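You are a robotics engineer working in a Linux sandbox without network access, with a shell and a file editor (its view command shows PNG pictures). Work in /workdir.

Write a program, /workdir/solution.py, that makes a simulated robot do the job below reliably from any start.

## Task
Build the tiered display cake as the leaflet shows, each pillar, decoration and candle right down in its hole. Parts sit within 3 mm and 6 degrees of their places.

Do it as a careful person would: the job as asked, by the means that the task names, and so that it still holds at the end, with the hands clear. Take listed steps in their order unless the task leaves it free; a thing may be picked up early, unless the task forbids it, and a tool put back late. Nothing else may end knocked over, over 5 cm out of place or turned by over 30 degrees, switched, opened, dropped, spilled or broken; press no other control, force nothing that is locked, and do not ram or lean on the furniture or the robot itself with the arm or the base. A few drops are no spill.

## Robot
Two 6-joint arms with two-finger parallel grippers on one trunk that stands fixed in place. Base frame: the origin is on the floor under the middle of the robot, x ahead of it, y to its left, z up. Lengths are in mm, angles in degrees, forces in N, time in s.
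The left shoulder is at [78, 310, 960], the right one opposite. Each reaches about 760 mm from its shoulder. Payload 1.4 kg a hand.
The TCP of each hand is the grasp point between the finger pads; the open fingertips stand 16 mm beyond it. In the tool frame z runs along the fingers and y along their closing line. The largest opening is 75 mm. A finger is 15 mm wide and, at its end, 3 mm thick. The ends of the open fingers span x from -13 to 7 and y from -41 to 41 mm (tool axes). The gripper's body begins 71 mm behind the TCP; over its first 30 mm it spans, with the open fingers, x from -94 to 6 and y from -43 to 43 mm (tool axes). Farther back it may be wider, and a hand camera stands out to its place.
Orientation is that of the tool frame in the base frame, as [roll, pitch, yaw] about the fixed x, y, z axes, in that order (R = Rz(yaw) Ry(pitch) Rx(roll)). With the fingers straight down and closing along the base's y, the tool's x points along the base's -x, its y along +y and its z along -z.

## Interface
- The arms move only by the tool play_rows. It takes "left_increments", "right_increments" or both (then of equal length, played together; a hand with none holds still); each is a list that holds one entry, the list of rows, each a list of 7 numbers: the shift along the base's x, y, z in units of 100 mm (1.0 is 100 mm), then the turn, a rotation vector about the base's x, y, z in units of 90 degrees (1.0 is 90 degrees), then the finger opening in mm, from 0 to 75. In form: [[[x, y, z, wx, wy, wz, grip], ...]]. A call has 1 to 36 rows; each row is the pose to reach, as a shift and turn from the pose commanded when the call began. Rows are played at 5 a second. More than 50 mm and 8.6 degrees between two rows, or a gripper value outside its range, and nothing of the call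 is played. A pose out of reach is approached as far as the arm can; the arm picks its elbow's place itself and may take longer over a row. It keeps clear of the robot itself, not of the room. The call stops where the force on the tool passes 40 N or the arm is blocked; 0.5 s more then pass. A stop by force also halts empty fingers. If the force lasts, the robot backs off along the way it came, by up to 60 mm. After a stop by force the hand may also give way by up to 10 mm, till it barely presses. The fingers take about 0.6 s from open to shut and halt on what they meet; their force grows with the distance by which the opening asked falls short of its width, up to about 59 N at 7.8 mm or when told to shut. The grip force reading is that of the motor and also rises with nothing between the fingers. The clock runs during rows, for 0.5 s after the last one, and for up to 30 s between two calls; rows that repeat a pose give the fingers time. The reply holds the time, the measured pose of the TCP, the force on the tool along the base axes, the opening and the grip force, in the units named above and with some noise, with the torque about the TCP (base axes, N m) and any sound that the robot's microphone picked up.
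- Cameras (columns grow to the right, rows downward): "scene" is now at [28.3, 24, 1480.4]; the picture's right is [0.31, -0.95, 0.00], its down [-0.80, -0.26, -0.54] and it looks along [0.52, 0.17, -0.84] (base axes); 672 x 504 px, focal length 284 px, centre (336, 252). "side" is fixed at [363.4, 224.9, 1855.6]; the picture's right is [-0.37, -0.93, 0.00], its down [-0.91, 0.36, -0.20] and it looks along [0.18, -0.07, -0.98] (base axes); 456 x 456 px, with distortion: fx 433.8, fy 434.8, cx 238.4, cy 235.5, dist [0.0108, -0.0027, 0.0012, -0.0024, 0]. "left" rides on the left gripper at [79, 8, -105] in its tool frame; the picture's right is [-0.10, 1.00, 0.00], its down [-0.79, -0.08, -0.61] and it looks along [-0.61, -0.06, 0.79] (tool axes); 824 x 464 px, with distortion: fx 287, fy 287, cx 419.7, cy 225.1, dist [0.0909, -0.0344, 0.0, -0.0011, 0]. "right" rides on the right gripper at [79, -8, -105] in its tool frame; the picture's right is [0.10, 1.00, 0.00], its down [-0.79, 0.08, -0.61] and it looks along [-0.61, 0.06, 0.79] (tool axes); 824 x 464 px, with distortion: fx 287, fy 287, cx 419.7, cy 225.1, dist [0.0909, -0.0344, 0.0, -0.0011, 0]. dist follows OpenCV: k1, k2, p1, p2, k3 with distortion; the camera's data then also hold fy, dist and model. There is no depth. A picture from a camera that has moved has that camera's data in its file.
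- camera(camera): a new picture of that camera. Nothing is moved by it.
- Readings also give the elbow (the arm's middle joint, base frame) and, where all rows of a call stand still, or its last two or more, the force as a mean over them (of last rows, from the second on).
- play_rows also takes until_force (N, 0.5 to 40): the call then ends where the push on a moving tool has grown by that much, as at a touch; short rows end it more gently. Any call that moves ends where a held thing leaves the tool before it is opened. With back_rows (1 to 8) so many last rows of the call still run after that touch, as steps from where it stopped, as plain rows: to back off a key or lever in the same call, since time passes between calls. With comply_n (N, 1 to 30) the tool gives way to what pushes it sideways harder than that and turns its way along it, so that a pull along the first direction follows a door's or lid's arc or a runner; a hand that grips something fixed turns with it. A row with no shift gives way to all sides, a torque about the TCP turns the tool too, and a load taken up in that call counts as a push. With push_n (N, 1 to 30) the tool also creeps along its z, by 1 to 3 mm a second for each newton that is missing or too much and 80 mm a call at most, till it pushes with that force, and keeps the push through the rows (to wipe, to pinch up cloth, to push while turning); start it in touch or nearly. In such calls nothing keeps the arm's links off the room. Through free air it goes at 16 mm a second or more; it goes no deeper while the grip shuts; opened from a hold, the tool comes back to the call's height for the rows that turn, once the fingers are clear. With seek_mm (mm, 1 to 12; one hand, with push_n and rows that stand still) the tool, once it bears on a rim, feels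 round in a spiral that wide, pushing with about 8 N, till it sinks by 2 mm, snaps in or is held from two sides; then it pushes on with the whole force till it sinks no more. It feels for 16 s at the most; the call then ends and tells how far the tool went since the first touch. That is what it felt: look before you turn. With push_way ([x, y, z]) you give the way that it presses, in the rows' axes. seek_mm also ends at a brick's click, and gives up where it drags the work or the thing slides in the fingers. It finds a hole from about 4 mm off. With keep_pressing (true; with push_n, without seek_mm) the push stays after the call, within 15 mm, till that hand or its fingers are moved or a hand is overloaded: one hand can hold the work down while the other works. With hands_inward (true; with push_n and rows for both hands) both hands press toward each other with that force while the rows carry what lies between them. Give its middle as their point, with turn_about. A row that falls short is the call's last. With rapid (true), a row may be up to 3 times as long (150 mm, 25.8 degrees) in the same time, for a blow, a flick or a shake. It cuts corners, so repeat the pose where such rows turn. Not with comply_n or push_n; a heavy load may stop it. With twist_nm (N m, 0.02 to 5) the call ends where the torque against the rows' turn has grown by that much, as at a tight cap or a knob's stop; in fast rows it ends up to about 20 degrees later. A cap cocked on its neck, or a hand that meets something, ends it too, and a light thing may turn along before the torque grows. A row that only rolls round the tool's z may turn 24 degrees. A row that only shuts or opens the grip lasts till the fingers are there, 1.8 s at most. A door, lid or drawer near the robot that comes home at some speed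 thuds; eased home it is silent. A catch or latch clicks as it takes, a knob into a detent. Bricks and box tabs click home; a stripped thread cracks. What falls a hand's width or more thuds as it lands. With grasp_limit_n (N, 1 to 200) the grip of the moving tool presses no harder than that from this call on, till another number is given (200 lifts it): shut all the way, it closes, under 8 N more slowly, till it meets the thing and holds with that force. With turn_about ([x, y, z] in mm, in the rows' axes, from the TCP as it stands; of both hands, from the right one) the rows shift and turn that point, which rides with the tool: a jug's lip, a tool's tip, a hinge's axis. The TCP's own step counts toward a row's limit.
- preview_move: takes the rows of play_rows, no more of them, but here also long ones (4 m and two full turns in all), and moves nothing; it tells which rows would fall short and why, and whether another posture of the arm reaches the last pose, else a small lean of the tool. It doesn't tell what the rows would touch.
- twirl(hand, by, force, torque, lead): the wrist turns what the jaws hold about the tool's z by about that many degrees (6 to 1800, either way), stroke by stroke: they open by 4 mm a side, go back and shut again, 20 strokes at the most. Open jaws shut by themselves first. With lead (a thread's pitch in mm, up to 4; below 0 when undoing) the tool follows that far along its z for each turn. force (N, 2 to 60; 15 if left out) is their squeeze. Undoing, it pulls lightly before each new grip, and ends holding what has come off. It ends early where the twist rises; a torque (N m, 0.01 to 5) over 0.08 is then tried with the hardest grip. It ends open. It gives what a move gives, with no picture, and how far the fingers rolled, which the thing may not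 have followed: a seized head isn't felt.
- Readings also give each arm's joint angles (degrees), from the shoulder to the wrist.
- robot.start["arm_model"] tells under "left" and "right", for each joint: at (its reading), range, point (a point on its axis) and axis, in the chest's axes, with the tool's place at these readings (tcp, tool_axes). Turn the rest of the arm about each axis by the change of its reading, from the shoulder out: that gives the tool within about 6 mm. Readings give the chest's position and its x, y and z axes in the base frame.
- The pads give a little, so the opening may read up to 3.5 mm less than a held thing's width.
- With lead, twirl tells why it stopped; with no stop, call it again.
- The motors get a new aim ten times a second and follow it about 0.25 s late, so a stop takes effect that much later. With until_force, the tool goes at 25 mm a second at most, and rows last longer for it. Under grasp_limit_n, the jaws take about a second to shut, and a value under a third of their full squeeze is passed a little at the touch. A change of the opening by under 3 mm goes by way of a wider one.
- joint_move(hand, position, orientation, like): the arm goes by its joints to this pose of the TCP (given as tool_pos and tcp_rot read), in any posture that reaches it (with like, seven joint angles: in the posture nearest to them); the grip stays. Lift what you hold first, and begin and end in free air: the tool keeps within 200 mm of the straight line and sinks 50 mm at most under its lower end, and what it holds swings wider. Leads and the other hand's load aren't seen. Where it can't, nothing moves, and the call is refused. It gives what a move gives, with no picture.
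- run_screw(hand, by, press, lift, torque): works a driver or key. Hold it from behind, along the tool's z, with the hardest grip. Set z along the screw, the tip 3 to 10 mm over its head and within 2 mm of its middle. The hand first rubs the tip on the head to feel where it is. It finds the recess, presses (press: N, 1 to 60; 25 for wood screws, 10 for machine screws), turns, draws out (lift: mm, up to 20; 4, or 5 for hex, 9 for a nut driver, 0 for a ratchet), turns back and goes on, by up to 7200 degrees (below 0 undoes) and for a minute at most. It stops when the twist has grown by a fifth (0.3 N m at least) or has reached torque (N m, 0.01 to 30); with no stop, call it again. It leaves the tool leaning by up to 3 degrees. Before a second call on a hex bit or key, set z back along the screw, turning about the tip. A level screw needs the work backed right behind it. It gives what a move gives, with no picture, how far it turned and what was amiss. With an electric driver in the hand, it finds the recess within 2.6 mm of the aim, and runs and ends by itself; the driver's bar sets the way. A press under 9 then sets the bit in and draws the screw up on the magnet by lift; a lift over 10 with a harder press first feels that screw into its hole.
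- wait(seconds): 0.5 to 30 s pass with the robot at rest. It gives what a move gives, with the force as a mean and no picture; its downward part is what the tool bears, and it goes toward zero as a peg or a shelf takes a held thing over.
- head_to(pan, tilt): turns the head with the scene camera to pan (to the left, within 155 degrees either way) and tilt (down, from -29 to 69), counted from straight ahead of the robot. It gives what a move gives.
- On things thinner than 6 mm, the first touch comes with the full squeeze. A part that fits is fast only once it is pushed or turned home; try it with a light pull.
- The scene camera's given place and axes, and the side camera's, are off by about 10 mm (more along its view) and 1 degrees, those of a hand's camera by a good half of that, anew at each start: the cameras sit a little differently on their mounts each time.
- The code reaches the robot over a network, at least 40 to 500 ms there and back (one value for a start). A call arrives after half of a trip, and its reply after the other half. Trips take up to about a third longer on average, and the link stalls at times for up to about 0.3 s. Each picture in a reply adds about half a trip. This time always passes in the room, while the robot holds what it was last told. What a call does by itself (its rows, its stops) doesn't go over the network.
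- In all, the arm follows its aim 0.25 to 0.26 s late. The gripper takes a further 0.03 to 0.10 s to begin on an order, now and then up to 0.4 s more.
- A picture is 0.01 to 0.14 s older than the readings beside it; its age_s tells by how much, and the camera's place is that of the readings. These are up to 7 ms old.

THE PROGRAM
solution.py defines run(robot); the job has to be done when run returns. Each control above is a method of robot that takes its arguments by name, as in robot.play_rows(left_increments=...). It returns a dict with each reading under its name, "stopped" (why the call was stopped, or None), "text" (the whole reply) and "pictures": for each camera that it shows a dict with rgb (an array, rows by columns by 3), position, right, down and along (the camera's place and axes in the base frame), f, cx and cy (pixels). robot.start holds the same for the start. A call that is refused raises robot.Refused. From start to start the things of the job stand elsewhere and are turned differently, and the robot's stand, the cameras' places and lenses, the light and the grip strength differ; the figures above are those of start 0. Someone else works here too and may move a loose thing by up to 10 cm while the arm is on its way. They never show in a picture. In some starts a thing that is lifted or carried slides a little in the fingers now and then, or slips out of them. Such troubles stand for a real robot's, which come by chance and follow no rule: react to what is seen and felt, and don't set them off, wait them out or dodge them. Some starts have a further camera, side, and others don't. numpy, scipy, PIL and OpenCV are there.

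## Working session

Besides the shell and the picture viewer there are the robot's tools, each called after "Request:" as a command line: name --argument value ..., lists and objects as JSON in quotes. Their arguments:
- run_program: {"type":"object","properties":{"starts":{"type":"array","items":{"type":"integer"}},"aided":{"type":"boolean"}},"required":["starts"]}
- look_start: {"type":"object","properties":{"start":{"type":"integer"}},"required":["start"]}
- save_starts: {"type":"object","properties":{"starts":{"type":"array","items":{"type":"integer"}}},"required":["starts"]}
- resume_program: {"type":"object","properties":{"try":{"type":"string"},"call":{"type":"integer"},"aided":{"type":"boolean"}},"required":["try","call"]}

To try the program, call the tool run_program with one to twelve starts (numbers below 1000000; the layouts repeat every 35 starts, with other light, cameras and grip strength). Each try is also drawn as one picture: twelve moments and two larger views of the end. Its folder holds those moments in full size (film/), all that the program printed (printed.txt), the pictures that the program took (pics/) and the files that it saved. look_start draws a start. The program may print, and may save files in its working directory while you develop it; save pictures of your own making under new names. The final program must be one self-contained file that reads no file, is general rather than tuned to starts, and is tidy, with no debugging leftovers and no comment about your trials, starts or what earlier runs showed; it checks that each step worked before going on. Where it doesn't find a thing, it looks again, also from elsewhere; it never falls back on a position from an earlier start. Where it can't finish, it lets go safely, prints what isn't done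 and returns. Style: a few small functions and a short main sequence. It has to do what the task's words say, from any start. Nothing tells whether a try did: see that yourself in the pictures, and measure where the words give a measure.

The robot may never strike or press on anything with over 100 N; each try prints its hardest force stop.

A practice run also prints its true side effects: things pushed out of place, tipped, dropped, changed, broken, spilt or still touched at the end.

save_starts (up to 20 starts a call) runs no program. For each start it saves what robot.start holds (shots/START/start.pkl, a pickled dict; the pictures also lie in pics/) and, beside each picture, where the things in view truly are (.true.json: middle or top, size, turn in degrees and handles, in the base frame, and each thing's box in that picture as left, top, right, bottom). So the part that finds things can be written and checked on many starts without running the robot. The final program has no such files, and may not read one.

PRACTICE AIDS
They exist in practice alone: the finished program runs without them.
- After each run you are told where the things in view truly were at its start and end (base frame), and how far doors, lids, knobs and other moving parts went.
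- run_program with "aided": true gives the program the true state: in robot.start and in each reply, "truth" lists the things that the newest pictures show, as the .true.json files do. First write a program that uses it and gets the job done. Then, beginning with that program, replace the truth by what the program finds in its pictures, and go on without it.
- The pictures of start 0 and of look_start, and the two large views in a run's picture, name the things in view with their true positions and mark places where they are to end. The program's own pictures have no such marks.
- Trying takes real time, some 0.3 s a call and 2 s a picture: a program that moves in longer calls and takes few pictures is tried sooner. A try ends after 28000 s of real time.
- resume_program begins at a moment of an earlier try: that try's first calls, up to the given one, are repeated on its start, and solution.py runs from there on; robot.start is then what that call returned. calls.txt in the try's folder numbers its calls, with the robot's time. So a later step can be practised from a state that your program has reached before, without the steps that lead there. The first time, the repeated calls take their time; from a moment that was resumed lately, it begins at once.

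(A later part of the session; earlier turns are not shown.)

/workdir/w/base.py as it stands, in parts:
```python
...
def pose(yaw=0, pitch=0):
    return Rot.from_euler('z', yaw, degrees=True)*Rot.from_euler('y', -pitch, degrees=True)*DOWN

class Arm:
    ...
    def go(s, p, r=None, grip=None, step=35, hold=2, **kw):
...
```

```bash
cd /workdir; ls -R runs/003_start0; cat runs/003_start0/calls.txt | cut -c1-200; cat runs/003_start0/pics/*left.json | head -c 1500
```

```text
runs/003_start0:
calls.txt
film
film.png
pics
printed.txt
solution.py

runs/003_start0/film:
00_0s.png
01_0s.png
02_6s.png
03_6s.png
04_11s.png
05_11s.png
06_18s.png
07_18s.png
08_23s.png
09_23s.png
10_23s.png
11_23s.png

runs/003_start0/pics:
000_left.json
000_left.png
000_right.json
000_right.png
000_scene.json
000_scene.png
000_side.json
000_side.png
002_left.json
002_left.png
005_left.json
005_left.png
007_left.json
007_left.png
009_left.json
009_left.png
012_left.json
012_left.png
014_left.json
014_left.png
017_left.json
017_left.png
020_scene.json
020_scene.png
1 2.6 s play_rows
2 3.0 s camera
3 5.6 s play_rows
4 5.9 s camera
5 8.1 s play_rows
6 8.4 s camera
7 10.4 s play_rows
8 10.8 s camera
9 12.8 s play_rows
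10 13.2 s camera
11 15.2 s play_rows
12 15.5 s camera
13 17.6 s play_rows
14 18.0 s camera
15 20.9 s play_rows
16 22.4 s head_to
17 22.8 s camera
{"position": [195.4, 450.0, 1123.0], "right": [0.0944, 0.9955, 0.0075], "down": [0.7882, -0.0794, 0.6102], "along": [0.6081, -0.0517, -0.7921], "f": 287.0, "cx": 419.7, "cy": 225.1, "fy": 287.0, "dist": [0.0909, -0.0344, 0.0, -0.0011, 0], "model": "radial", "age_s": 0.045}{"position": [324.9, 309.4, 1104.7], "right": [0.0895, 0.995, 0.0442], "down": [0.3857, -0.0755, 0.9195], "along": [0.9183, -0.0652, -0.3904], "f": 287.0, "cx": 419.7, "cy": 225.1, "fy": 287.0, "dist": [0.0909, -0.0344, 0.0, -0.0011, 0], "model": "radial", "age_s": 0.045}{"position": [509.4, 354.9, 985.0], "right": [0.0401, 0.995, 0.0917], "down": [-0.2119, -0.0812, 0.9739], "along": [0.9765, -0.0586, 0.2076], "f": 287.0, "cx": 419.7, "cy": 225.1, "fy": 287.0, "dist": [0.0909, -0.0344, 0.0, -0.0011, 0], "model": "radial", "age_s": 0.033}{"position": [512.1, 259.0, 985.6], "right": [0.0519, 0.9942, 0.0935], "down": [-0.2263, -0.0794, 0.9708], "along": [0.9727, -0.0716, 0.2209], "f": 287.0, "cx": 419.7, "cy": 225.1, "fy": 287.0, "dist": [0.0909, -0.0344, 0.0, -0.0011, 0], "model": "radial", "age_s": 0.025}{"position": [511.0, 161.5, 985.0], "right": [0.0507, 0.9946, 0.0905], "down": [-0.2336, -0.0762, 0.9694], "along": [0.971, -0.0703, 0.2285], "f": 287.0, "cx": 419.7, "cy": 225.1, "fy": 287.0, "dist": [0.0909, -0.0344, 0.0, -0.0011, 0], "model": "radial", "age_s": 0.024}{"position": [510.6, 158.1, 922.5], "right": [0.0492, 0.9947, 0.0906], "down": [-0.1489, -0.0824, 0.9854], "along": [0.9876, -0.062, 0.1441],
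```

View /workdir/runs/003_start0/film.png

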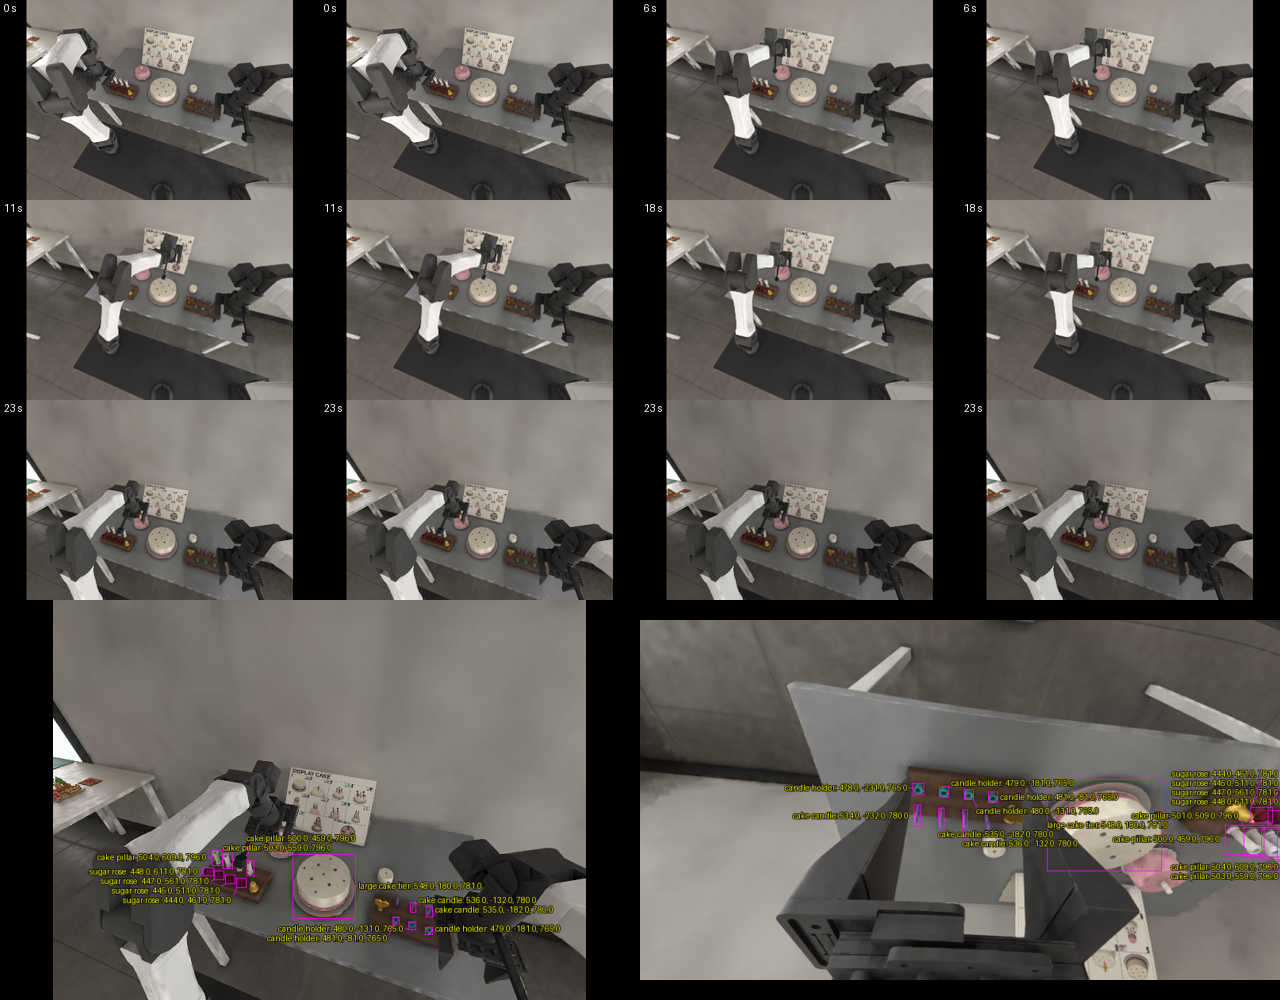

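```bash
cd /workdir; cat > w/mont.py <<'E'
import sys,cv2,numpy as np,glob,os
# usage: mont.py out cols scale files...
out=sys.argv[1]; cols=int(sys.argv[2]); sc=float(sys.argv[3]); ims=[]
for f in sys.argv[4:]:
    im=cv2.imread(f)
    if 'left' in f or 'right' in f: im=cv2.rotate(im,cv2.ROTATE_180)
    im=cv2.resize(im,None,fx=sc,fy=sc,interpolation=cv2.INTER_CUBIC if sc>1 else cv2.INTER_AREA)
    cv2.putText(im,os.path.basename(f)[:-4],(5,18),0,0.6,(0,255,255),2)
    ims.append(im)
h=max(i.shape[0] for i in ims); w=max(i.shape[1] for i in ims)
rows=(len(ims)+cols-1)//cols
M=np.zeros((rows*h,cols*w,3),np.uint8)
for k,i in enumerate(ims): M[k//cols*h:k//cols*h+i.shape[0],k%cols*w:k%cols*w+i.shape[1]]=i
cv2.imwrite(out,M)
E
python3 w/mont.py w/a.png 2 1 runs/003_start0/pics/0{02,05,07,09,12,14}_left.png
```

```text
(no output)
```

View /workdir/w/a.png

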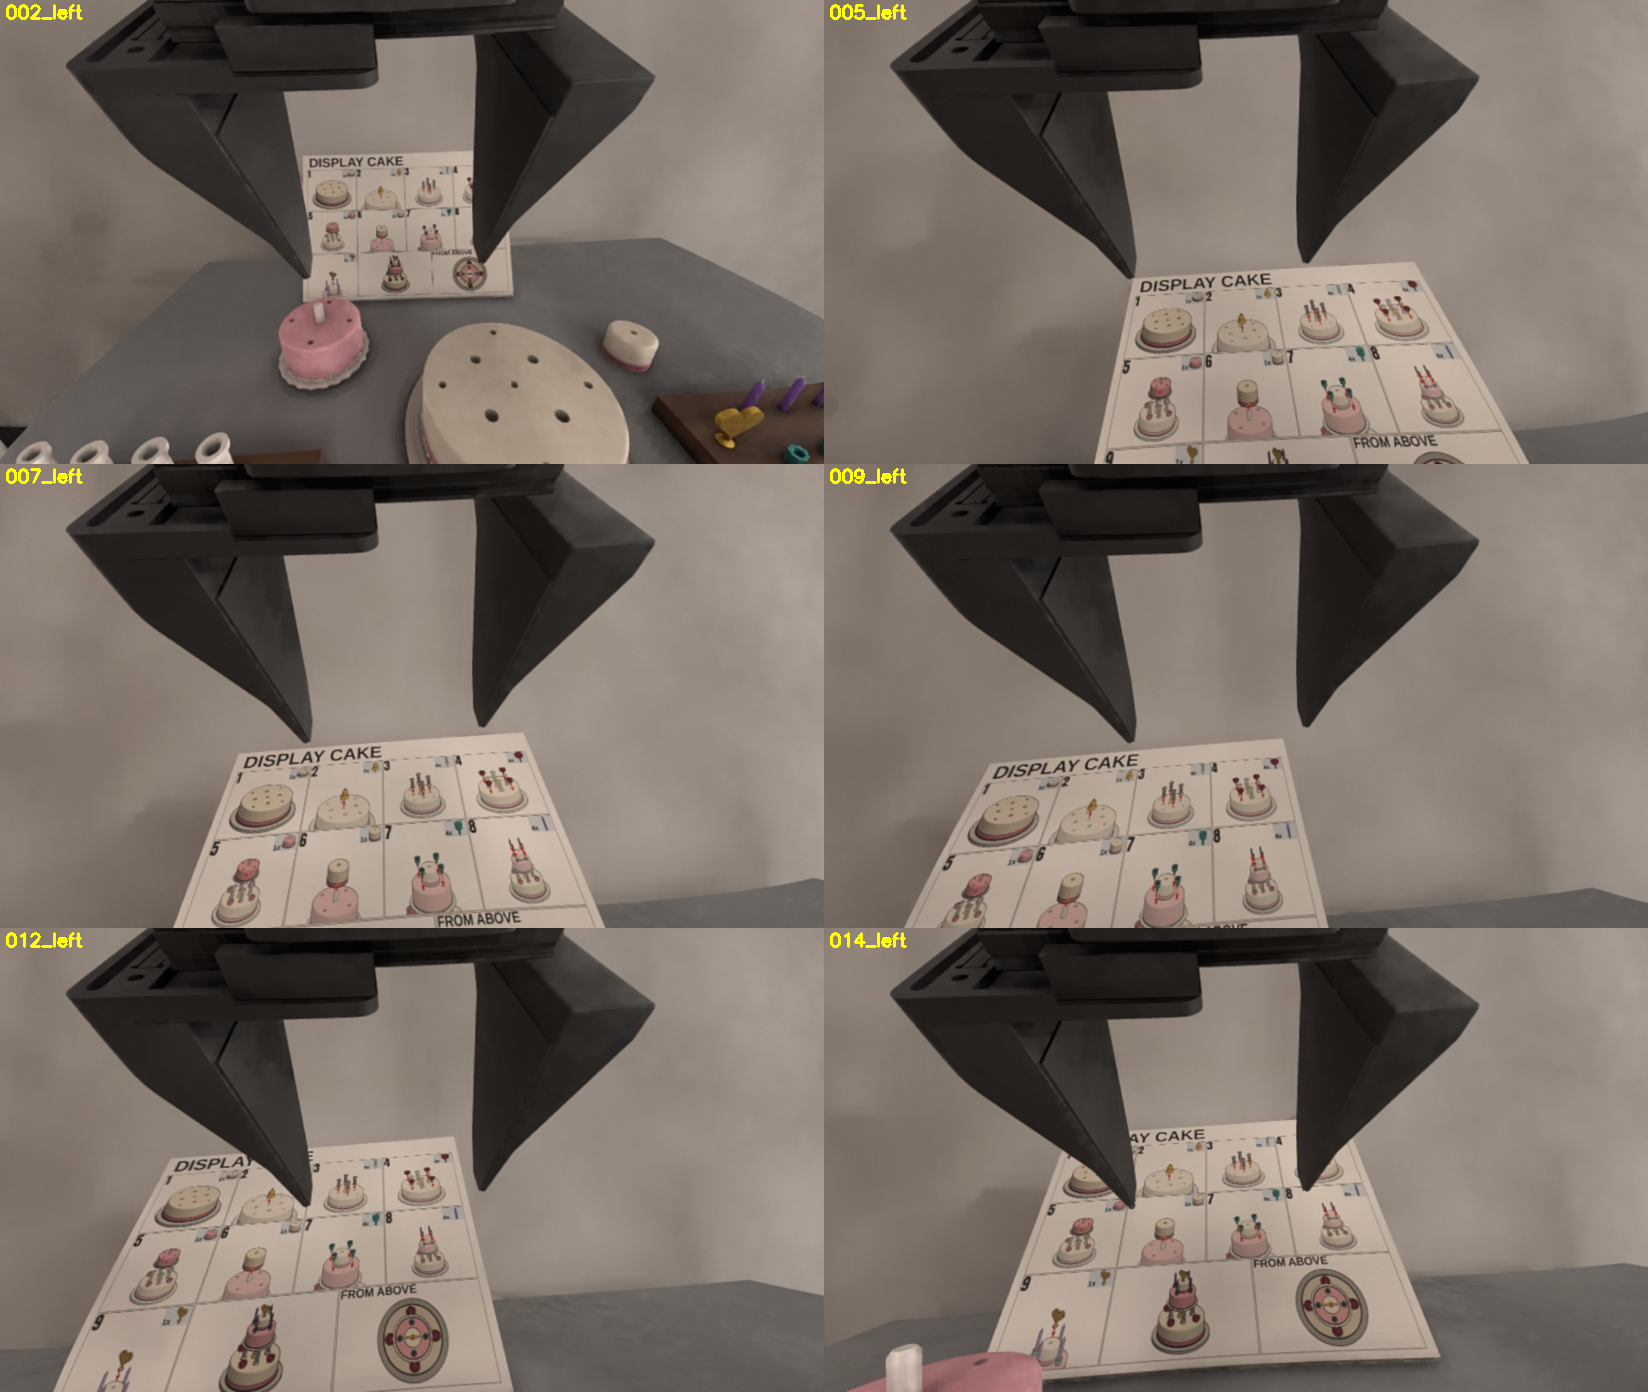

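```bash
cd /workdir; cat > w/geo.py <<'E'
import numpy as np, cv2, json
def load(path):
    c=json.load(open(path[:-4]+'.json')); c['rgb']=cv2.imread(path)[...,::-1].copy()
    for k in ('position','right','down','along'): c[k]=np.array(c[k],float)
    return c
def K(c): return np.array([[c['f'],0,c['cx']],[0,c.get('fy',c['f']),c['cy']],[0,0,1.]])
def D(c): return np.array(c.get('dist',[0]*5),float)
def A(c): return np.array([c['right'],c['down'],c['along']])
def ray(c,uv):
    n=cv2.undistortPoints(np.array(uv,float).reshape(-1,1,2),K(c),D(c)).reshape(-1,2)
    d=np.c_[n,np.ones(len(n))]@A(c); return d/np.linalg.norm(d,axis=1)[:,None]
def proj(c,P):
    q=(np.array(P,float).reshape(-1,3)-c['position'])@A(c).T
    return cv2.projectPoints(q,np.zeros(3),np.zeros(3),K(c),D(c))[0].reshape(-1,2)
def onz(c,uv,z):
    d=ray(c,uv); return c['position']+d*((z-c['position'][2])/d[:,2])[:,None]
def tri(obs):
    M=np.zeros((3,3)); b=np.zeros(3)
    for c,uv in obs:
        d=ray(c,uv)[0]; P=np.eye(3)-np.outer(d,d); M+=P; b+=P@c['position']
    return np.linalg.solve(M,b)
def un(u,v): return (823-u,463-v)
E
cat > w/t.py <<'E'
import sys; sys.path.insert(0,'w')
from geo import *
p='runs/003_start0/pics/'
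a,b,c=load(p+'012_left.png'),load(p+'014_left.png'),load(p+'005_left.png')
print(tri([(a,un(455,1137-928)),(c,un(1413-824,262))]))
print(tri([(a,un(170,1158-928)),(c,un(1134-824,277))]))
d=load(p+'002_left.png')
print(tri([(b,un(1440-824,1357-928)),(d,un(513,296))]))
print(onz(d,un(513,296),740),onz(d,un(303,300),740))
print(onz(d,un(320,318),795),onz(d,un(634,332),785))
E
python3 w/t.py
```

```text
[ 947.47270884   47.15630762 1021.0536711 ]
[ 970.58162797  478.77568854 1031.92429886]
[820.94903228  48.42828733 741.81030049]
[[824.06798099  47.25367911 740.        ]] [[878.05938219 497.18988738 740.        ]]
[[735.98403124 427.61588076 795.        ]] [[652.24207284 -51.68669127 785.        ]]
```

```bash
cd /workdir; cat w/base.py > solution.py; cat >> solution.py <<'E'
def run(robot):
    L=Arm(robot,'left'); R=Arm(robot,'right')
    r=L.go([450,300,1050],pose(0,30))
    for p in ([830,370,1000],[830,180,1000],[800,150,910],[800,270,910],[800,390,920]):
        L.go(p,pose(0,50))
        robot.camera(camera='left')
    L.go([700,300,950],pose(0,40))
    L.go([780,130,850],pose(0,40))
    robot.camera(camera='left')
    L.go([790,270,850],pose(0,40))
    robot.camera(camera='left')
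    L.go([700,300,950],pose(0,40))
    for p,r in (([690,430,900],pose(0,0)),([690,430,890],pose(0,30)),([548,180,900],pose(0,0)),([480,430,900],pose(0,0)),([480,530,890],pose(0,0)),([400,430,900],pose(0,0))):
        L.go(p,r)
        robot.camera(camera='left')
    for p,r in (([510,-50,900],pose(0,0)),([510,-50,860],pose(0,0)),([510,-150,860],pose(0,0)),([640,-50,860],pose(0,0)),([640,-50,860],pose(0,25)),):
        R.go(p,r)
        robot.camera(camera='right')
E
```

```text
(no output)
```

Request:
run_program --starts '[0]' --aided true

```text
start 0: the program ran to its end; ended at 55 s after 39 calls; force stops 0; side effects: none; picture: runs/004_start0/film.png
truly, at the start (base frame, mm): large cake tier middle [548.0, 180.0, 781.0], turned -94.0 degrees; cake pillar middle [504.0, 609.0, 796.0], turned -92.0 degrees; sugar rose middle [448.0, 611.0, 781.0], turned -92.0 degrees; candle holder middle [478.0, -231.0, 765.0], turned -91.0 degrees; cake candle middle [534.0, -232.0, 780.0], turned -91.0 degrees; cake pillar middle [503.0, 559.0, 796.0], turned -92.0 degrees; sugar rose middle [447.0, 561.0, 781.0], turned -92.0 degrees; candle holder middle [479.0, -181.0, 765.0], turned -91.0 degrees; cake candle middle [535.0, -182.0, 780.0], turned -91.0 degrees; cake pillar middle [501.0, 509.0, 796.0], turned -92.0 degrees; sugar rose middle [445.0, 511.0, 781.0], turned -92.0 degrees; candle holder middle [480.0, -131.0, 765.0], turned -91.0 degrees; cake candle middle [536.0, -132.0, 780.0], turned -91.0 degrees; cake pillar middle [500.0, 459.0, 796.0], turned -92.0 degrees; sugar rose middle [444.0, 461.0, 781.0], turned -92.0 degrees; candle holder middle [481.0, -81.0, 765.0], turned -91.0 degrees
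truly, at the end (base frame, mm): large cake tier middle [548.0, 180.0, 781.0], turned -94.0 degrees; cake pillar middle [504.0, 609.0, 796.0], turned -92.0 degrees; sugar rose middle [448.0, 611.0, 781.0], turned -92.0 degrees; candle holder middle [478.0, -231.0, 765.0], turned -91.0 degrees; cake candle middle [534.0, -232.0, 780.0], turned -91.0 degrees; cake pillar middle [503.0, 559.0, 796.0], turned -92.0 degrees; sugar rose middle [447.0, 561.0, 781.0], turned -92.0 degrees; candle holder middle [479.0, -181.0, 765.0], turned -91.0 degrees; cake candle middle [535.0, -182.0, 780.0], turned -91.0 degrees; cake pillar middle [501.0, 509.0, 796.0], turned -92.0 degrees; sugar rose middle [445.0, 511.0, 781.0], turned -92.0 degrees; candle holder middle [480.0, -131.0, 765.0], turned -91.0 degrees; cake candle middle [536.0, -132.0, 780.0], turned -91.0 degrees; cake pillar middle [500.0, 459.0, 796.0], turned -92.0 degrees; sugar rose middle [444.0, 461.0, 781.0], turned -92.0 degrees; candle holder middle [481.0, -81.0, 765.0], turned -91.0 degrees
left cmd [ 450.  300. 1050.] got [ 446.2  301.6 1051.6] [-0.3  0.5 -0.4] None [-6.5, 1.5, -5.3] [] 1.97
left cmd [ 830.  370. 1000.] got [ 632.3  330.9 1032.8] [0.3 9.5 0.2] None [-5.0, -0.3, -0.5] [] 1.59
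left cmd [ 830.  180. 1000.] got [ 628.9  238.2 1028. ] [-0.1 10.2 -0.5] None [-0.8, 0.8, 0.3] [] 1.52
left cmd [800. 150. 910.] got [598.7 212.3 924.9] [ 0.1 11.8 -0.4] None [10.7, -1.7, 1.0] [] 0.95
left cmd [800. 270. 910.] got [595.9 326.6 926.7] [ 0.1 11.8  0.5] None [2.3, -0.4, -0.5] [] 1.15
left cmd [800. 390. 920.] got [596.2 449.4 947.1] [ 0.3 10.2  0.6] None [-3.3, -1.8, -1.0] [] 1.02
left cmd [700. 300. 950.] got [503.7 357.  971.1] [-0.1 10.5 -0.4] None [5.7, 0.6, 1.1] [] 1.64
left cmd [780. 130. 850.] got [579.5 187.8 879.5] [-0.2 10.1 -0.6] None [-6.4, 2.0, -0.1] [] 2.27
left cmd [790. 270. 850.] got [582.  328.8 865.9] [ 0.3 11.8  0.4] None [-1.8, -0.2, -1.9] [] 1.94
left cmd [700. 300. 950.] got [501.5 359.6 969.9] [ 0.3 10.5  0.3] None [3.7, -0.2, 0.9] [] 0.89
left cmd [690. 430. 900.] got [496.3 437.5 943.9] [-0.  -6.6 -0.1] None [-0.6, -0.8, -1.6] [] 0.86
left cmd [690. 430. 890.] got [490.2 439.  926.4] [ 0.5 -3.6 -0.1] None [4.9, 1.1, 1.3] [] 1.16
left cmd [548. 180. 900.] got [347.2 189.1 941.7] [-0.3 -5.  -0.2] None [-2.8, 1.2, -1.1] [] 1.63
left cmd [480. 430. 900.] got [278.6 439.6 939.3] [ 0.4 -4.3  0.1] None [-2.4, -2.9, -2.1] [] 1.42
left cmd [480. 530. 890.] got [279.5 541.4 931.7] [ 0.8 -4.8  0.1] None [-2.5, -2.8, -2.2] [] 0.97
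left cmd [400. 430. 900.] got [198.2 442.8 938.5] [ 0.3 -4.6 -0.2] None [2.0, 2.0, 0.3] [] 1.04
right cmd [510. -50. 900.] got [441.9 -87.1 937. ] [ 0.7 -0.6  0. ] None [9.6, 3.8, 3.3] [] 1.35
right cmd [510. -50. 860.] got [438.7 -88.  889.6] [0.1 0.5 0.1] None [8.2, 3.2, 1.1] [] 0.95
right cmd [ 510. -150.  860.] got [ 439.2 -184.6  891.1] [ 0.   0.7 -0.2] None [7.0, 2.1, 0.5] [] 0.95
right cmd [640. -50. 860.] got [ 490.7 -147.4  890.2] [-0.1  1.2  0.3] None [7.0, 1.9, 1.8] [] 0.71
right cmd [640. -50. 860.] got [ 488.9 -148.6  876.4] [-0.4  2.2  0.2] None [-2.8, -2.2, -4.1] [] 0.96
```

```bash
cd /workdir; cat w/base.py > solution.py; cat >> solution.py <<'E'
def run(robot):
    L=Arm(robot,'left'); R=Arm(robot,'right')
    def pv(a,p,r):
        d=np.array(p,float)-a.cp; w=(r*a.cr.inv()).as_rotvec(degrees=True)
        o=robot.preview_move(**{a.side+'_increments':[[[float(v) for v in [*(d/100),*(w/90),75]]]]})
        print(a.side,p,o['text'][:900], list(o))
    pv(R,[510,-50,900],pose(0,0))
    pv(R,[550,180,1050],pose(45,0))
    pv(R,[640,-50,800],pose(0,0))
    pv(L,[690,430,800],pose(0,0))
    pv(L,[830,370,1000],pose(0,50))
    pv(L,[550,180,1050],pose(0,0))
    r=R.go([510,-50,900],pose(0,0)); print(r['text'])
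    r=L.go([690,430,900],pose(0,0)); print(r['text'])
E
cat > w/kin.py <<'E'
import numpy as np,pickle
from scipy.spatial.transform import Rotation as Rot
from scipy.optimize import least_squares
M=pickle.load(open('/workdir/shots/0/start.pkl','rb'))['arm_model']
def fk(side,q,M=M):
    m=M[side]; R=np.eye(3); t=np.zeros(3)
    for i in range(7):
        ax=np.array(m['axis'][i],float)
        if not ax.any(): continue
        ax/=np.linalg.norm(ax); p=np.array(m['point'][i])
        Ri=Rot.from_rotvec(ax*np.radians(q[i]-m['at'][i])).as_matrix()
        t=R@(p-Ri@p)+t; R=R@Ri
    return R@np.array(m['tcp'])+t+[0,0,960], R@np.array(m['tool_axes']).T
def ik(side,p,Rm):
    m=M[side]; idx=[0,1,3,4,5,6]; rg=np.array(m['range'])[idx]
    def f(x):
        q=np.zeros(7); q[idx]=x; P,R=fk(side,q)
        return np.r_[P-p,200*Rot.from_matrix(R@Rm.T).as_rotvec()]
    s=least_squares(f,np.array(m['at'])[idx],bounds=(rg[:,0],rg[:,1]),max_nfev=60)
    return s.x,np.linalg.norm(s.fun)
E
cat > w/t.py <<'E'
import sys; sys.path.insert(0,'w')
from kin import *; from base import *
for side,p,r in (('right',[510,-50,900],pose()),('right',[550,180,1050],pose(45)),('right',[600,180,1000],pose(45)),('right',[640,-50,800],pose()),('left',[690,430,800],pose()),('left',[830,370,1000],pose(0,50)),('left',[550,180,1050],pose()),('left',[650,180,1050],pose(-10)),('left',[650,180,1100],pose(-10))):
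    x,e=ik(side,np.array(p),r.as_matrix()); print(side,p,x.round(0),round(e,1))
E
python3 w/t.py
```

```text
right [510, -50, 900] [27. 69. 16. 88. 90. 27.] 31.7
right [550, 180, 1050] [44. 61. 14. 66. 90. -1.] 176.0
right [600, 180, 1000] [42. 67. 14. 59. 90. -4.] 182.7
right [640, -50, 800] [22. 82. 14. 64. 90. 23.] 90.0
left [690, 430, 800] [-11.  82.  14.  62.  90. -12.] 98.9
left [830, 370, 1000] [-6. 72. 14. 27. 86. -3.] 84.6
left [550, 180, 1050] [12. 48. 26. 88. 90. 13.] 78.1
left [650, 180, 1050] [11. 58. 14. 80. 90.  2.] 129.9
left [650, 180, 1100] [11. 53. 14. 81. 90.  2.] 148.3
```

Request:
run_program --starts '[0]'

```text
start 0: the program ran to its end; ended at 7 s after 8 calls; force stops 0; side effects: none; picture: runs/005_start0/film.png
truly, at the start (base frame, mm): large cake tier middle [548.0, 180.0, 781.0], turned -94.0 degrees; cake pillar middle [504.0, 609.0, 796.0], turned -92.0 degrees; sugar rose middle [448.0, 611.0, 781.0], turned -92.0 degrees; candle holder middle [478.0, -231.0, 765.0], turned -91.0 degrees; cake candle middle [534.0, -232.0, 780.0], turned -91.0 degrees; cake pillar middle [503.0, 559.0, 796.0], turned -92.0 degrees; sugar rose middle [447.0, 561.0, 781.0], turned -92.0 degrees; candle holder middle [479.0, -181.0, 765.0], turned -91.0 degrees; cake candle middle [535.0, -182.0, 780.0], turned -91.0 degrees; cake pillar middle [501.0, 509.0, 796.0], turned -92.0 degrees; sugar rose middle [445.0, 511.0, 781.0], turned -92.0 degrees; candle holder middle [480.0, -131.0, 765.0], turned -91.0 degrees; cake candle middle [536.0, -132.0, 780.0], turned -91.0 degrees; cake pillar middle [500.0, 459.0, 796.0], turned -92.0 degrees; sugar rose middle [444.0, 461.0, 781.0], turned -92.0 degrees; candle holder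 middle [481.0, -81.0, 765.0], turned -91.0 degrees
truly, at the end (base frame, mm): large cake tier middle [548.0, 180.0, 781.0], turned -94.0 degrees; cake pillar middle [504.0, 609.0, 796.0], turned -92.0 degrees; sugar rose middle [448.0, 611.0, 781.0], turned -92.0 degrees; candle holder middle [478.0, -231.0, 765.0], turned -91.0 degrees; cake candle middle [534.0, -232.0, 780.0], turned -91.0 degrees; cake pillar middle [503.0, 559.0, 796.0], turned -92.0 degrees; sugar rose middle [447.0, 561.0, 781.0], turned -92.0 degrees; candle holder middle [479.0, -181.0, 765.0], turned -91.0 degrees; cake candle middle [535.0, -182.0, 780.0], turned -91.0 degrees; cake pillar middle [501.0, 509.0, 796.0], turned -92.0 degrees; sugar rose middle [445.0, 511.0, 781.0], turned -92.0 degrees; candle holder middle [480.0, -131.0, 765.0], turned -91.0 degrees; cake candle middle [536.0, -132.0, 780.0], turned -91.0 degrees; cake pillar middle [500.0, 459.0, 796.0], turned -92.0 degrees; sugar rose middle [444.0, 461.0, 781.0], turned -92.0 degrees; candle holder middle [481.0, -81.0, 765.0], turned -91.0 degrees
t pose from here) ['stopped', 'text', 'left hand would fall short', 'pictures']
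left [550, 180, 1050] left hand would fall short: row 1 (row 1: joint 4 at its end (1 is at the shoulder); short by 285.0 mm and 0.0 degrees; no clear posture reaches the last pose from here; it does with the tool turned by [0.0, -30.0, 0.0] degrees about the base axes) ['stopped', 'text', 'left hand would fall short', 'pictures']
right cmd [510. -50. 900.] got [439.  -88.6 944.7] [ 0.8 -1.   0.3] None [-3.5, -3.1, -0.3] [] 1.18
time_s: 4.3
left_tool_pos: [274.8, 444.1, 1017.7]
left_tcp_rot: [179.6, 0.0, -179.9]
left_contact_force: [0.2, 0.1, -0.8]
left_wrist_torque: [0.02, -0.02, 0.02]
left_finger_gap: 74.9
left_finger_force: 0.0
left_joint angles: [-28.9, 5.6, 0.0, 90.2, 84.1, 90.4, -28.8]
left_elbow: [100.5, 320.0, 1223.0]
right_tool_pos: [439.0, -88.6, 944.7]
right_tcp_rot: [179.2, 1.0, -179.7]
right_contact_force: [-3.5, -3.1, -0.3]
right_wrist_torque: [0.08, -0.02, 0.08]
right_finger_gap: 75.2
right_finger_force: 0.0
right_joint angles: [26.5, 49.8, 0.0, 41.4, 87.6, 89.7, 26.2]
right_elbow: [258.8, -201.6, 1133.5]
right hand out of reach, approached as far as the arm can: row 7 (row 7: joint 4 at its end (1 is at the shoulder); short by 27.0 mm and 0.0 degrees)
right joints allow a turn about the tool's z of: [90.0, -10.0]
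chest position: [0.2, -0.0, 960.0]
chest axes: [[1.0, 0.0, 0.0], [0.0, 1.0, 0.0], [0.0, 0.0, 1.0]]
head pan, tilt: [17.9, 57.1]
left cmd [690. 430. 900.] got [435.7 439.6 973.4] [ 0.6 -1.1 -0.1] None [-8.5, -2.4, -3.8] [] 1.0
time_s: 6.3
left_tool_pos: [435.7, 439.6, 973.4]
left_tcp_rot: [179.4, 1.1, 179.9]
left_contact_force: [-8.5, -2.4, -3.8]
left_wrist_torque: [0.1, -0.05, -0.01]
left_finger_gap: 74.9
left_finger_force: 0.0
left_joint angles: [-18.3, 40.2, 0.0, 51.6, 87.0, 90.2, -18.4]
left_elbow: [241.2, 360.2, 1160.4]
left hand out of reach, approached as far as the arm can: row 6 (row 6: joint 4 at its end (1 is at the shoulder); short by 34.0 mm and 0.0 degrees)
right_tool_pos: [438.9, -88.5, 944.6]
right_tcp_rot: [179.2, 1.0, -179.7]
right_contact_force: [-2.5, -2.5, -0.4]
right_wrist_torque: [0.04, -0.01, 0.06]
right_finger_gap: 75.2
right_finger_force: 0.1
right_joint angles: [26.5, 49.8, 0.0, 41.4, 87.6, 89.7, 26.2]
right_elbow: [258.8, -201.6, 1133.5]
left joints allow a turn about the tool's z of: [100.0, -140.0]
chest position: [0.2, -0.0, 960.0]
chest axes: [[1.0, 0.0, 0.0], [0.0, 1.0, 0.0], [0.0, 0.0, 1.0]]
head pan, tilt: [17.9, 57.1]
```

```bash
cd /workdir; cat > w/aik.py <<'E'
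import numpy as np
def joints(side, p, R):
    """Joint angles (deg) of an arm for a TCP pose, and the slack (mm) left before the arm is stretched."""
    sg = 1 if side == 'left' else -1
    x, z = R[:, 0], R[:, 2]
    w = np.asarray(p, float) - 166.4*z - 44*x - [60, 300*sg, 960]
    az = np.arctan2(w[1], w[0])
    e = np.array([np.cos(az), np.sin(az), 0]); n = np.array([-np.sin(az), np.cos(az), 0])
    t = np.arctan2(z@e, z[2]) % (2*np.pi)
    d = e*np.sin(t) + np.array([0, 0, np.cos(t)])
    side_angle = np.arcsin(np.clip(z@n, -1, 1))
    r, h = w@e - 20 - 74*np.sin(t), w[2] - 74*np.cos(t)
    far = np.hypot(r, h)
    bend = np.arccos(np.clip((far**2 - 264**2 - 252.3**2)/(2*264*252.3), -1, 1))
    q2 = np.arctan2(r, h) - np.arctan2(252.3*np.sin(bend), 264 + 252.3*np.cos(bend))
    q3 = bend + np.radians(13.76)
    x0 = np.cross(n, d)
    roll = np.arctan2(np.cross(x0, x)@z, x0@x)
    return np.degrees([-sg*az, q2, q3, t - q2 - q3, np.pi/2 + sg*side_angle, -sg*roll]), 516.3 - far
def slack(side,p,R):
    q,s=joints(side,p,R)
    return min(s,(88-abs(q[3]))*3,(118-abs(q[5]))*3,(88-abs(q[4]-90))*3)
E
cat > w/t.py <<'E'
import sys; sys.path.insert(0,'w')
from kin import *; from base import *; from aik import *
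rng=np.random.default_rng(0)
for side in ('left','right'):
  for k in range(3):
    q=np.array([0,40,0,50,40,90,0])+rng.uniform(-30,30,7)*[1,1,0,1,1,1,2]
    p,R=fk(side,q); print(side,q.round(1),joints(side,p,R)[0].round(1))
def minpitch(side,p,yaw,m=8):
    for th in range(0,100,2):
        if slack(side,p,pose(yaw,th).as_matrix())>m: return th
    return None
for cake in ((548,180),(600,170),(651,177)):
    print(cake)
    for nm,d,z in (('centre',(0,0),850),('far pillar',(35,-35),880),('far rose',(85,0),845),('right rose',(0,-85),845),('pink',(0,0),975),('far holder',(45,0),975),('far candle',(45,0),1020),('topper',(0,0),1040)):
        print('  ',nm.ljust(11),[(y,minpitch('left',[cake[0]+d[0],cake[1]+d[1],z],y)) for y in (-90,-75,-60,-45,-30,-15,0,15,30,45,60)], minpitch('right',[cake[0]+d[0],cake[1]+d[1],z],42))
E
python3 w/t.py
```

```text
left [  8.2  26.2   0.   21.   58.8 114.8  12.8] [  8.2  26.2  21.   58.8 114.8  12.8]
left [ 13.8  42.6   0.   69.   10.2 111.4 -56. ] [ 13.8  42.6  69.   10.2 111.4 -56. ]
left [ 13.8  20.5   0.   52.5  28.   85.4 -56.6] [ 13.8  20.5  52.5  28.   85.4 -56.6]
right [-22.5  50.2   0.   56.9  33.  119.8  57.7] [-22.5  50.2  57.   33.  119.8  57.7]
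right [ 11.1  49.    0.   43.3  18.1 103.3   3. ] [ 11.1  48.9  43.5  18.  103.3   3. ]
right [-11.4  39.2   0.   76.   31.5  94.3 -21.4] [-11.4  39.1  76.1  31.5  94.3 -21.4]
(548, 180)
   centre      [(-90, 4), (-75, 8), (-60, 8), (-45, 10), (-30, 10), (-15, 10), (0, 10), (15, 10), (30, 8), (45, 8), (60, 6)] 52
   far pillar  [(-90, 64), (-75, 32), (-60, 26), (-45, 22), (-30, 22), (-15, 22), (0, 22), (15, 24), (30, 26), (45, 34), (60, None)] 54
   far rose    [(-90, None), (-75, 54), (-60, 38), (-45, 32), (-30, 30), (-15, 28), (0, 28), (15, 30), (30, 34), (45, 44), (60, None)] 76
   right rose  [(-90, 22), (-75, 18), (-60, 16), (-45, 16), (-30, 16), (-15, 16), (0, 16), (15, 16), (30, 18), (45, 22), (60, None)] 38
   pink        [(-90, None), (-75, 34), (-60, 26), (-45, 24), (-30, 22), (-15, 22), (0, 22), (15, 22), (30, 26), (45, 32), (60, 58)] 62
   far holder  [(-90, None), (-75, 54), (-60, 40), (-45, 34), (-30, 32), (-15, 30), (0, 32), (15, 34), (30, 38), (45, 48), (60, None)] 70
   far candle  [(-90, None), (-75, 64), (-60, 48), (-45, 40), (-30, 38), (-15, 36), (0, 36), (15, 40), (30, 44), (45, 58), (60, None)] 74
   topper      [(-90, None), (-75, 52), (-60, 38), (-45, 34), (-30, 32), (-15, 30), (0, 32), (15, 34), (30, 38), (45, 48), (60, None)] 68
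(600, 170)
   centre      [(-90, None), (-75, 34), (-60, 26), (-45, 24), (-30, 22), (-15, 22), (0, 22), (15, 24), (30, 26), (45, 32), (60, None)] 62
   far pillar  [(-90, None), (-75, 56), (-60, 42), (-45, 36), (-30, 34), (-15, 34), (0, 34), (15, 38), (30, 44), (45, 60), (60, None)] 66
   far rose    [(-90, None), (-75, 80), (-60, 56), (-45, 46), (-30, 42), (-15, 40), (0, 42), (15, 44), (30, 52), (45, 68), (60, None)] None
   right rose  [(-90, 66), (-75, 38), (-60, 32), (-45, 28), (-30, 28), (-15, 28), (0, 28), (15, 32), (30, 38), (45, 60), (60, None)] 48
   pink        [(-90, None), (-75, 56), (-60, 42), (-45, 36), (-30, 34), (-15, 32), (0, 34), (15, 36), (30, 40), (45, 52), (60, None)] 70
   far holder  [(-90, None), (-75, 74), (-60, 56), (-45, 48), (-30, 44), (-15, 42), (0, 42), (15, 46), (30, 52), (45, 66), (60, None)] 82
   far candle  [(-90, None), (-75, 78), (-60, 62), (-45, 52), (-30, 48), (-15, 46), (0, 48), (15, 52), (30, 58), (45, 72), (60, None)] 88
   topper      [(-90, None), (-75, 70), (-60, 52), (-45, 46), (-30, 42), (-15, 40), (0, 42), (15, 44), (30, 52), (45, 64), (60, None)] 76
(651, 177)
   centre      [(-90, None), (-75, 64), (-60, 44), (-45, 38), (-30, 34), (-15, 32), (0, 34), (15, 36), (30, 40), (45, 52), (60, None)] 84
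   far pillar  [(-90, None), (-75, 80), (-60, 60), (-45, 50), (-30, 46), (-15, 44), (0, 46), (15, 50), (30, 58), (45, 76), (60, None)] 92
   far rose    [(-90, None), (-75, None), (-60, 82), (-45, 64), (-30, 56), (-15, 54), (0, 54), (15, 58), (30, 68), (45, None), (60, None)] None
   right rose  [(-90, None), (-75, 60), (-60, 46), (-45, 40), (-30, 38), (-15, 38), (0, 40), (15, 44), (30, 54), (45, 78), (60, None)] 60
   pink        [(-90, None), (-75, 76), (-60, 58), (-45, 48), (-30, 44), (-15, 42), (0, 44), (15, 46), (30, 52), (45, 66), (60, None)] 88
   far holder  [(-90, None), (-75, 88), (-60, 72), (-45, 60), (-30, 54), (-15, 52), (0, 54), (15, 56), (30, 64), (45, 80), (60, None)] None
   far candle  [(-90, None), (-75, 92), (-60, 76), (-45, 66), (-30, 60), (-15, 58), (0, 58), (15, 62), (30, 70), (45, 84), (60, None)] None
   topper      [(-90, None), (-75, 82), (-60, 66), (-45, 56), (-30, 52), (-15, 50), (0, 50), (15, 54), (30, 62), (45, 76), (60, None)] 96
```

```bash
cd /workdir; cat w/base.py w/aik.py > solution.py; cat >> solution.py <<'E'
def run(robot):
    L=Arm(robot,'left'); R=Arm(robot,'right')
    def shot(a,p,r):
        s=slack(a.side,p,r.as_matrix())
        if s<3: print('skip',p,s); return
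        a.go(p,r); robot.camera(camera=a.side)
    r=L.go([450,300,1050],pose(0,30))
    for p in ([740,370,990],[740,200,990],[730,170,910],[740,270,910],[740,390,920]):
        shot(L,p,pose(0,60))
    L.go([620,300,950],pose(0,40))
    for p,r in (([680,430,880],pose(0,45)),([650,430,900],pose(0,35)),([548,180,900],pose(0,20)),([480,430,900],pose(0,10)),([480,530,890],pose(0,10)),([440,430,850],pose(0,20)),([400,430,950],pose(0,20))):
        shot(L,p,r)
    for p,r in (([510,-50,900],pose(20,20)),([510,-50,850],pose(20,20)),([510,-150,860],pose(0,15)),([630,-50,850],pose(20,45)),([480,-20,860],pose(60,30)),([450,0,960],pose(60,60))):
        shot(R,p,r)
    L.go([450,230,980],pose(0,45))
    robot.camera(camera='right'); robot.camera(camera='left')
    L.go([500,150,980],pose(0,45),grip=0)
    robot.camera(camera='right'); robot.camera(camera='left')
E
```

```text
(no output)
```

Request:
run_program --starts '[0]'

```text
start 0: the program ran to its end; ended at 57 s after 40 calls; force stops 0; side effects: none; picture: runs/006_start0/film.png
truly, at the start (base frame, mm): large cake tier middle [548.0, 180.0, 781.0], turned -94.0 degrees; cake pillar middle [504.0, 609.0, 796.0], turned -92.0 degrees; sugar rose middle [448.0, 611.0, 781.0], turned -92.0 degrees; candle holder middle [478.0, -231.0, 765.0], turned -91.0 degrees; cake candle middle [534.0, -232.0, 780.0], turned -91.0 degrees; cake pillar middle [503.0, 559.0, 796.0], turned -92.0 degrees; sugar rose middle [447.0, 561.0, 781.0], turned -92.0 degrees; candle holder middle [479.0, -181.0, 765.0], turned -91.0 degrees; cake candle middle [535.0, -182.0, 780.0], turned -91.0 degrees; cake pillar middle [501.0, 509.0, 796.0], turned -92.0 degrees; sugar rose middle [445.0, 511.0,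 781.0], turned -92.0 degrees; candle holder middle [480.0, -131.0, 765.0], turned -91.0 degrees; cake candle middle [536.0, -132.0, 780.0], turned -91.0 degrees; cake pillar middle [500.0, 459.0, 796.0], turned -92.0 degrees; sugar rose middle [444.0, 461.0, 781.0], turned -92.0 degrees; candle holder middle [481.0, -81.0, 765.0], turned -91.0 degrees
truly, at the end (base frame, mm): large cake tier middle [548.0, 180.0, 781.0], turned -94.0 degrees; cake pillar middle [504.0, 609.0, 796.0], turned -92.0 degrees; sugar rose middle [448.0, 611.0, 781.0], turned -92.0 degrees; candle holder middle [478.0, -231.0, 765.0], turned -91.0 degrees; cake candle middle [534.0, -232.0, 780.0], turned -91.0 degrees; cake pillar middle [503.0, 559.0, 796.0], turned -92.0 degrees; sugar rose middle [447.0, 561.0, 781.0], turned -92.0 degrees; candle holder middle [479.0, -181.0, 765.0], turned -91.0 degrees; cake candle middle [535.0, -182.0, 780.0], turned -91.0 degrees; cake pillar middle [501.0, 509.0, 796.0], turned -92.0 degrees; sugar rose middle [445.0, 511.0, 781.0], turned -92.0 degrees; candle holder middle [480.0, -131.0, 765.0], turned -91.0 degrees; cake candle middle [536.0, -132.0, 780.0], turned -91.0 degrees; cake pillar middle [500.0, 459.0, 796.0], turned -92.0 degrees; sugar rose middle [444.0, 461.0, 781.0], turned -92.0 degrees; candle holder middle [481.0, -81.0, 765.0], turned -91.0 degrees
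left cmd [ 450.  300. 1050.] got [ 445.7  301.6 1051.7] [-0.3  0.3 -0.4] None [-4.1, 0.9, -3.1] [] 1.24
skip [740, 370, 990] 2.180621456193876
skip [740, 200, 990] -2.2266442903618326
left cmd [730. 170. 910.] got [731.6 172.6 913.4] [-0.3  0.1 -0.2] None [-16.4, 4.8, -0.8] [] 1.59
left cmd [740. 270. 910.] got [740.7 272.7 897.9] [-0.   1.3  0.6] None [11.6, -0.1, -1.0] [] 1.13
left cmd [740. 390. 920.] got [738.7 393.5 924. ] [ 0.  -0.6  0.5] None [-9.6, -2.3, -0.9] [] 1.22
left cmd [620. 300. 950.] got [623.6 300.8 945.4] [ 0.   0.3 -0.5] None [7.0, 1.1, 0.8] [] 1.58
left cmd [680. 430. 880.] got [681.3 430.4 886.9] [ 0.4 -0.5  0.7] None [-8.9, -3.0, -1.4] [] 1.4
left cmd [650. 430. 900.] got [651.2 427.  901.5] [-0.3 -0.2 -0.2] None [-12.8, -4.1, -2.7] [] 0.94
left cmd [548. 180. 900.] got [549.1 179.5 897.2] [-0.3  0.5 -0.6] None [-2.7, 1.9, -1.9] [] 1.57
left cmd [480. 430. 900.] got [482.  430.2 902.1] [ 0.4 -0.4  0.1] None [-6.5, -2.6, -1.2] [] 1.68
left cmd [480. 530. 890.] got [481.9 532.1 893.1] [ 0.8 -0.4  0. ] None [-2.6, -0.9, 0.2] [] 1.1
left cmd [440. 430. 850.] got [439.8 431.4 846. ] [ 0.1  1.2 -0.1] None [4.2, 1.9, 0.3] [] 1.27
left cmd [400. 430. 950.] got [399.6 427.8 944.1] [-0.   1.1  0.3] None [0.3, -1.0, -1.1] [] 1.39
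right cmd [510. -50. 900.] got [509.1 -53.2 904.7] [ 0.4  0.3 -0.7] None [2.0, 1.0, 0.8] [] 1.62
right cmd [510. -50. 850.] got [512.8 -50.4 858.7] [ 0.8 -0.6 -0.7] None [2.3, 1.1, 2.1] [] 0.97
right cmd [ 510. -150.  860.] got [ 512.8 -146.2  854.5] [0.2 0.  0.6] None [7.0, 2.7, 0.3] [] 1.08
right cmd [630. -50. 850.] got [627.8 -55.9 853.2] [-0.3  0.3 -0.7] None [-6.0, -3.6, 1.0] [] 1.33
right cmd [480. -20. 860.] got [483.6 -20.8 855.7] [-0.1 -0.2 -0.9] None [6.0, 2.4, -0.2] [] 1.44
right cmd [450.   0. 960.] got [4.511e+02 1.000e-01 9.559e+02] [-0.9  0.1 -0.1] None [4.4, 2.6, 0.1] [] 0.98
left cmd [450. 230. 980.] got [447.8 228.9 980.1] [ 0.   0.9 -0.6] None [3.3, -0.4, 1.3] [] 0.85
left cmd [500. 150. 980.] got [494.2 150.8 982.8] [-0.3 -0.5 -0.3] None [-4.3, 3.9, -2.3] [] 0.8
```

```bash
cd /workdir; ls runs/006_start0/pics/*.png | tr '\n' ' '; f=(runs/006_start0/pics/*.png); python3 w/mont.py w/a.png 1 1.8 ${f[@]:4:2}; python3 w/mont.py w/b.png 2 1 ${f[@]:7:8}; python3 w/mont.py w/c.png 2 1 ${f[@]:15:9}
```

```text
runs/006_start0/pics/000_left.png runs/006_start0/pics/000_right.png runs/006_start0/pics/000_scene.png runs/006_start0/pics/000_side.png runs/006_start0/pics/004_left.png runs/006_start0/pics/006_left.png runs/006_start0/pics/008_left.png runs/006_start0/pics/012_left.png runs/006_start0/pics/015_left.png runs/006_start0/pics/017_left.png runs/006_start0/pics/020_left.png runs/006_start0/pics/022_left.png runs/006_start0/pics/024_left.png runs/006_start0/pics/027_left.png runs/006_start0/pics/030_right.png runs/006_start0/pics/032_right.png runs/006_start0/pics/034_right.png runs/006_start0/pics/037_right.png runs/006_start0/pics/039_right.png runs/006_start0/pics/042_right.png runs/006_start0/pics/044_right.png runs/006_start0/pics/045_left.png runs/006_start0/pics/048_right.png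 runs/006_start0/pics/049_left.png 
```

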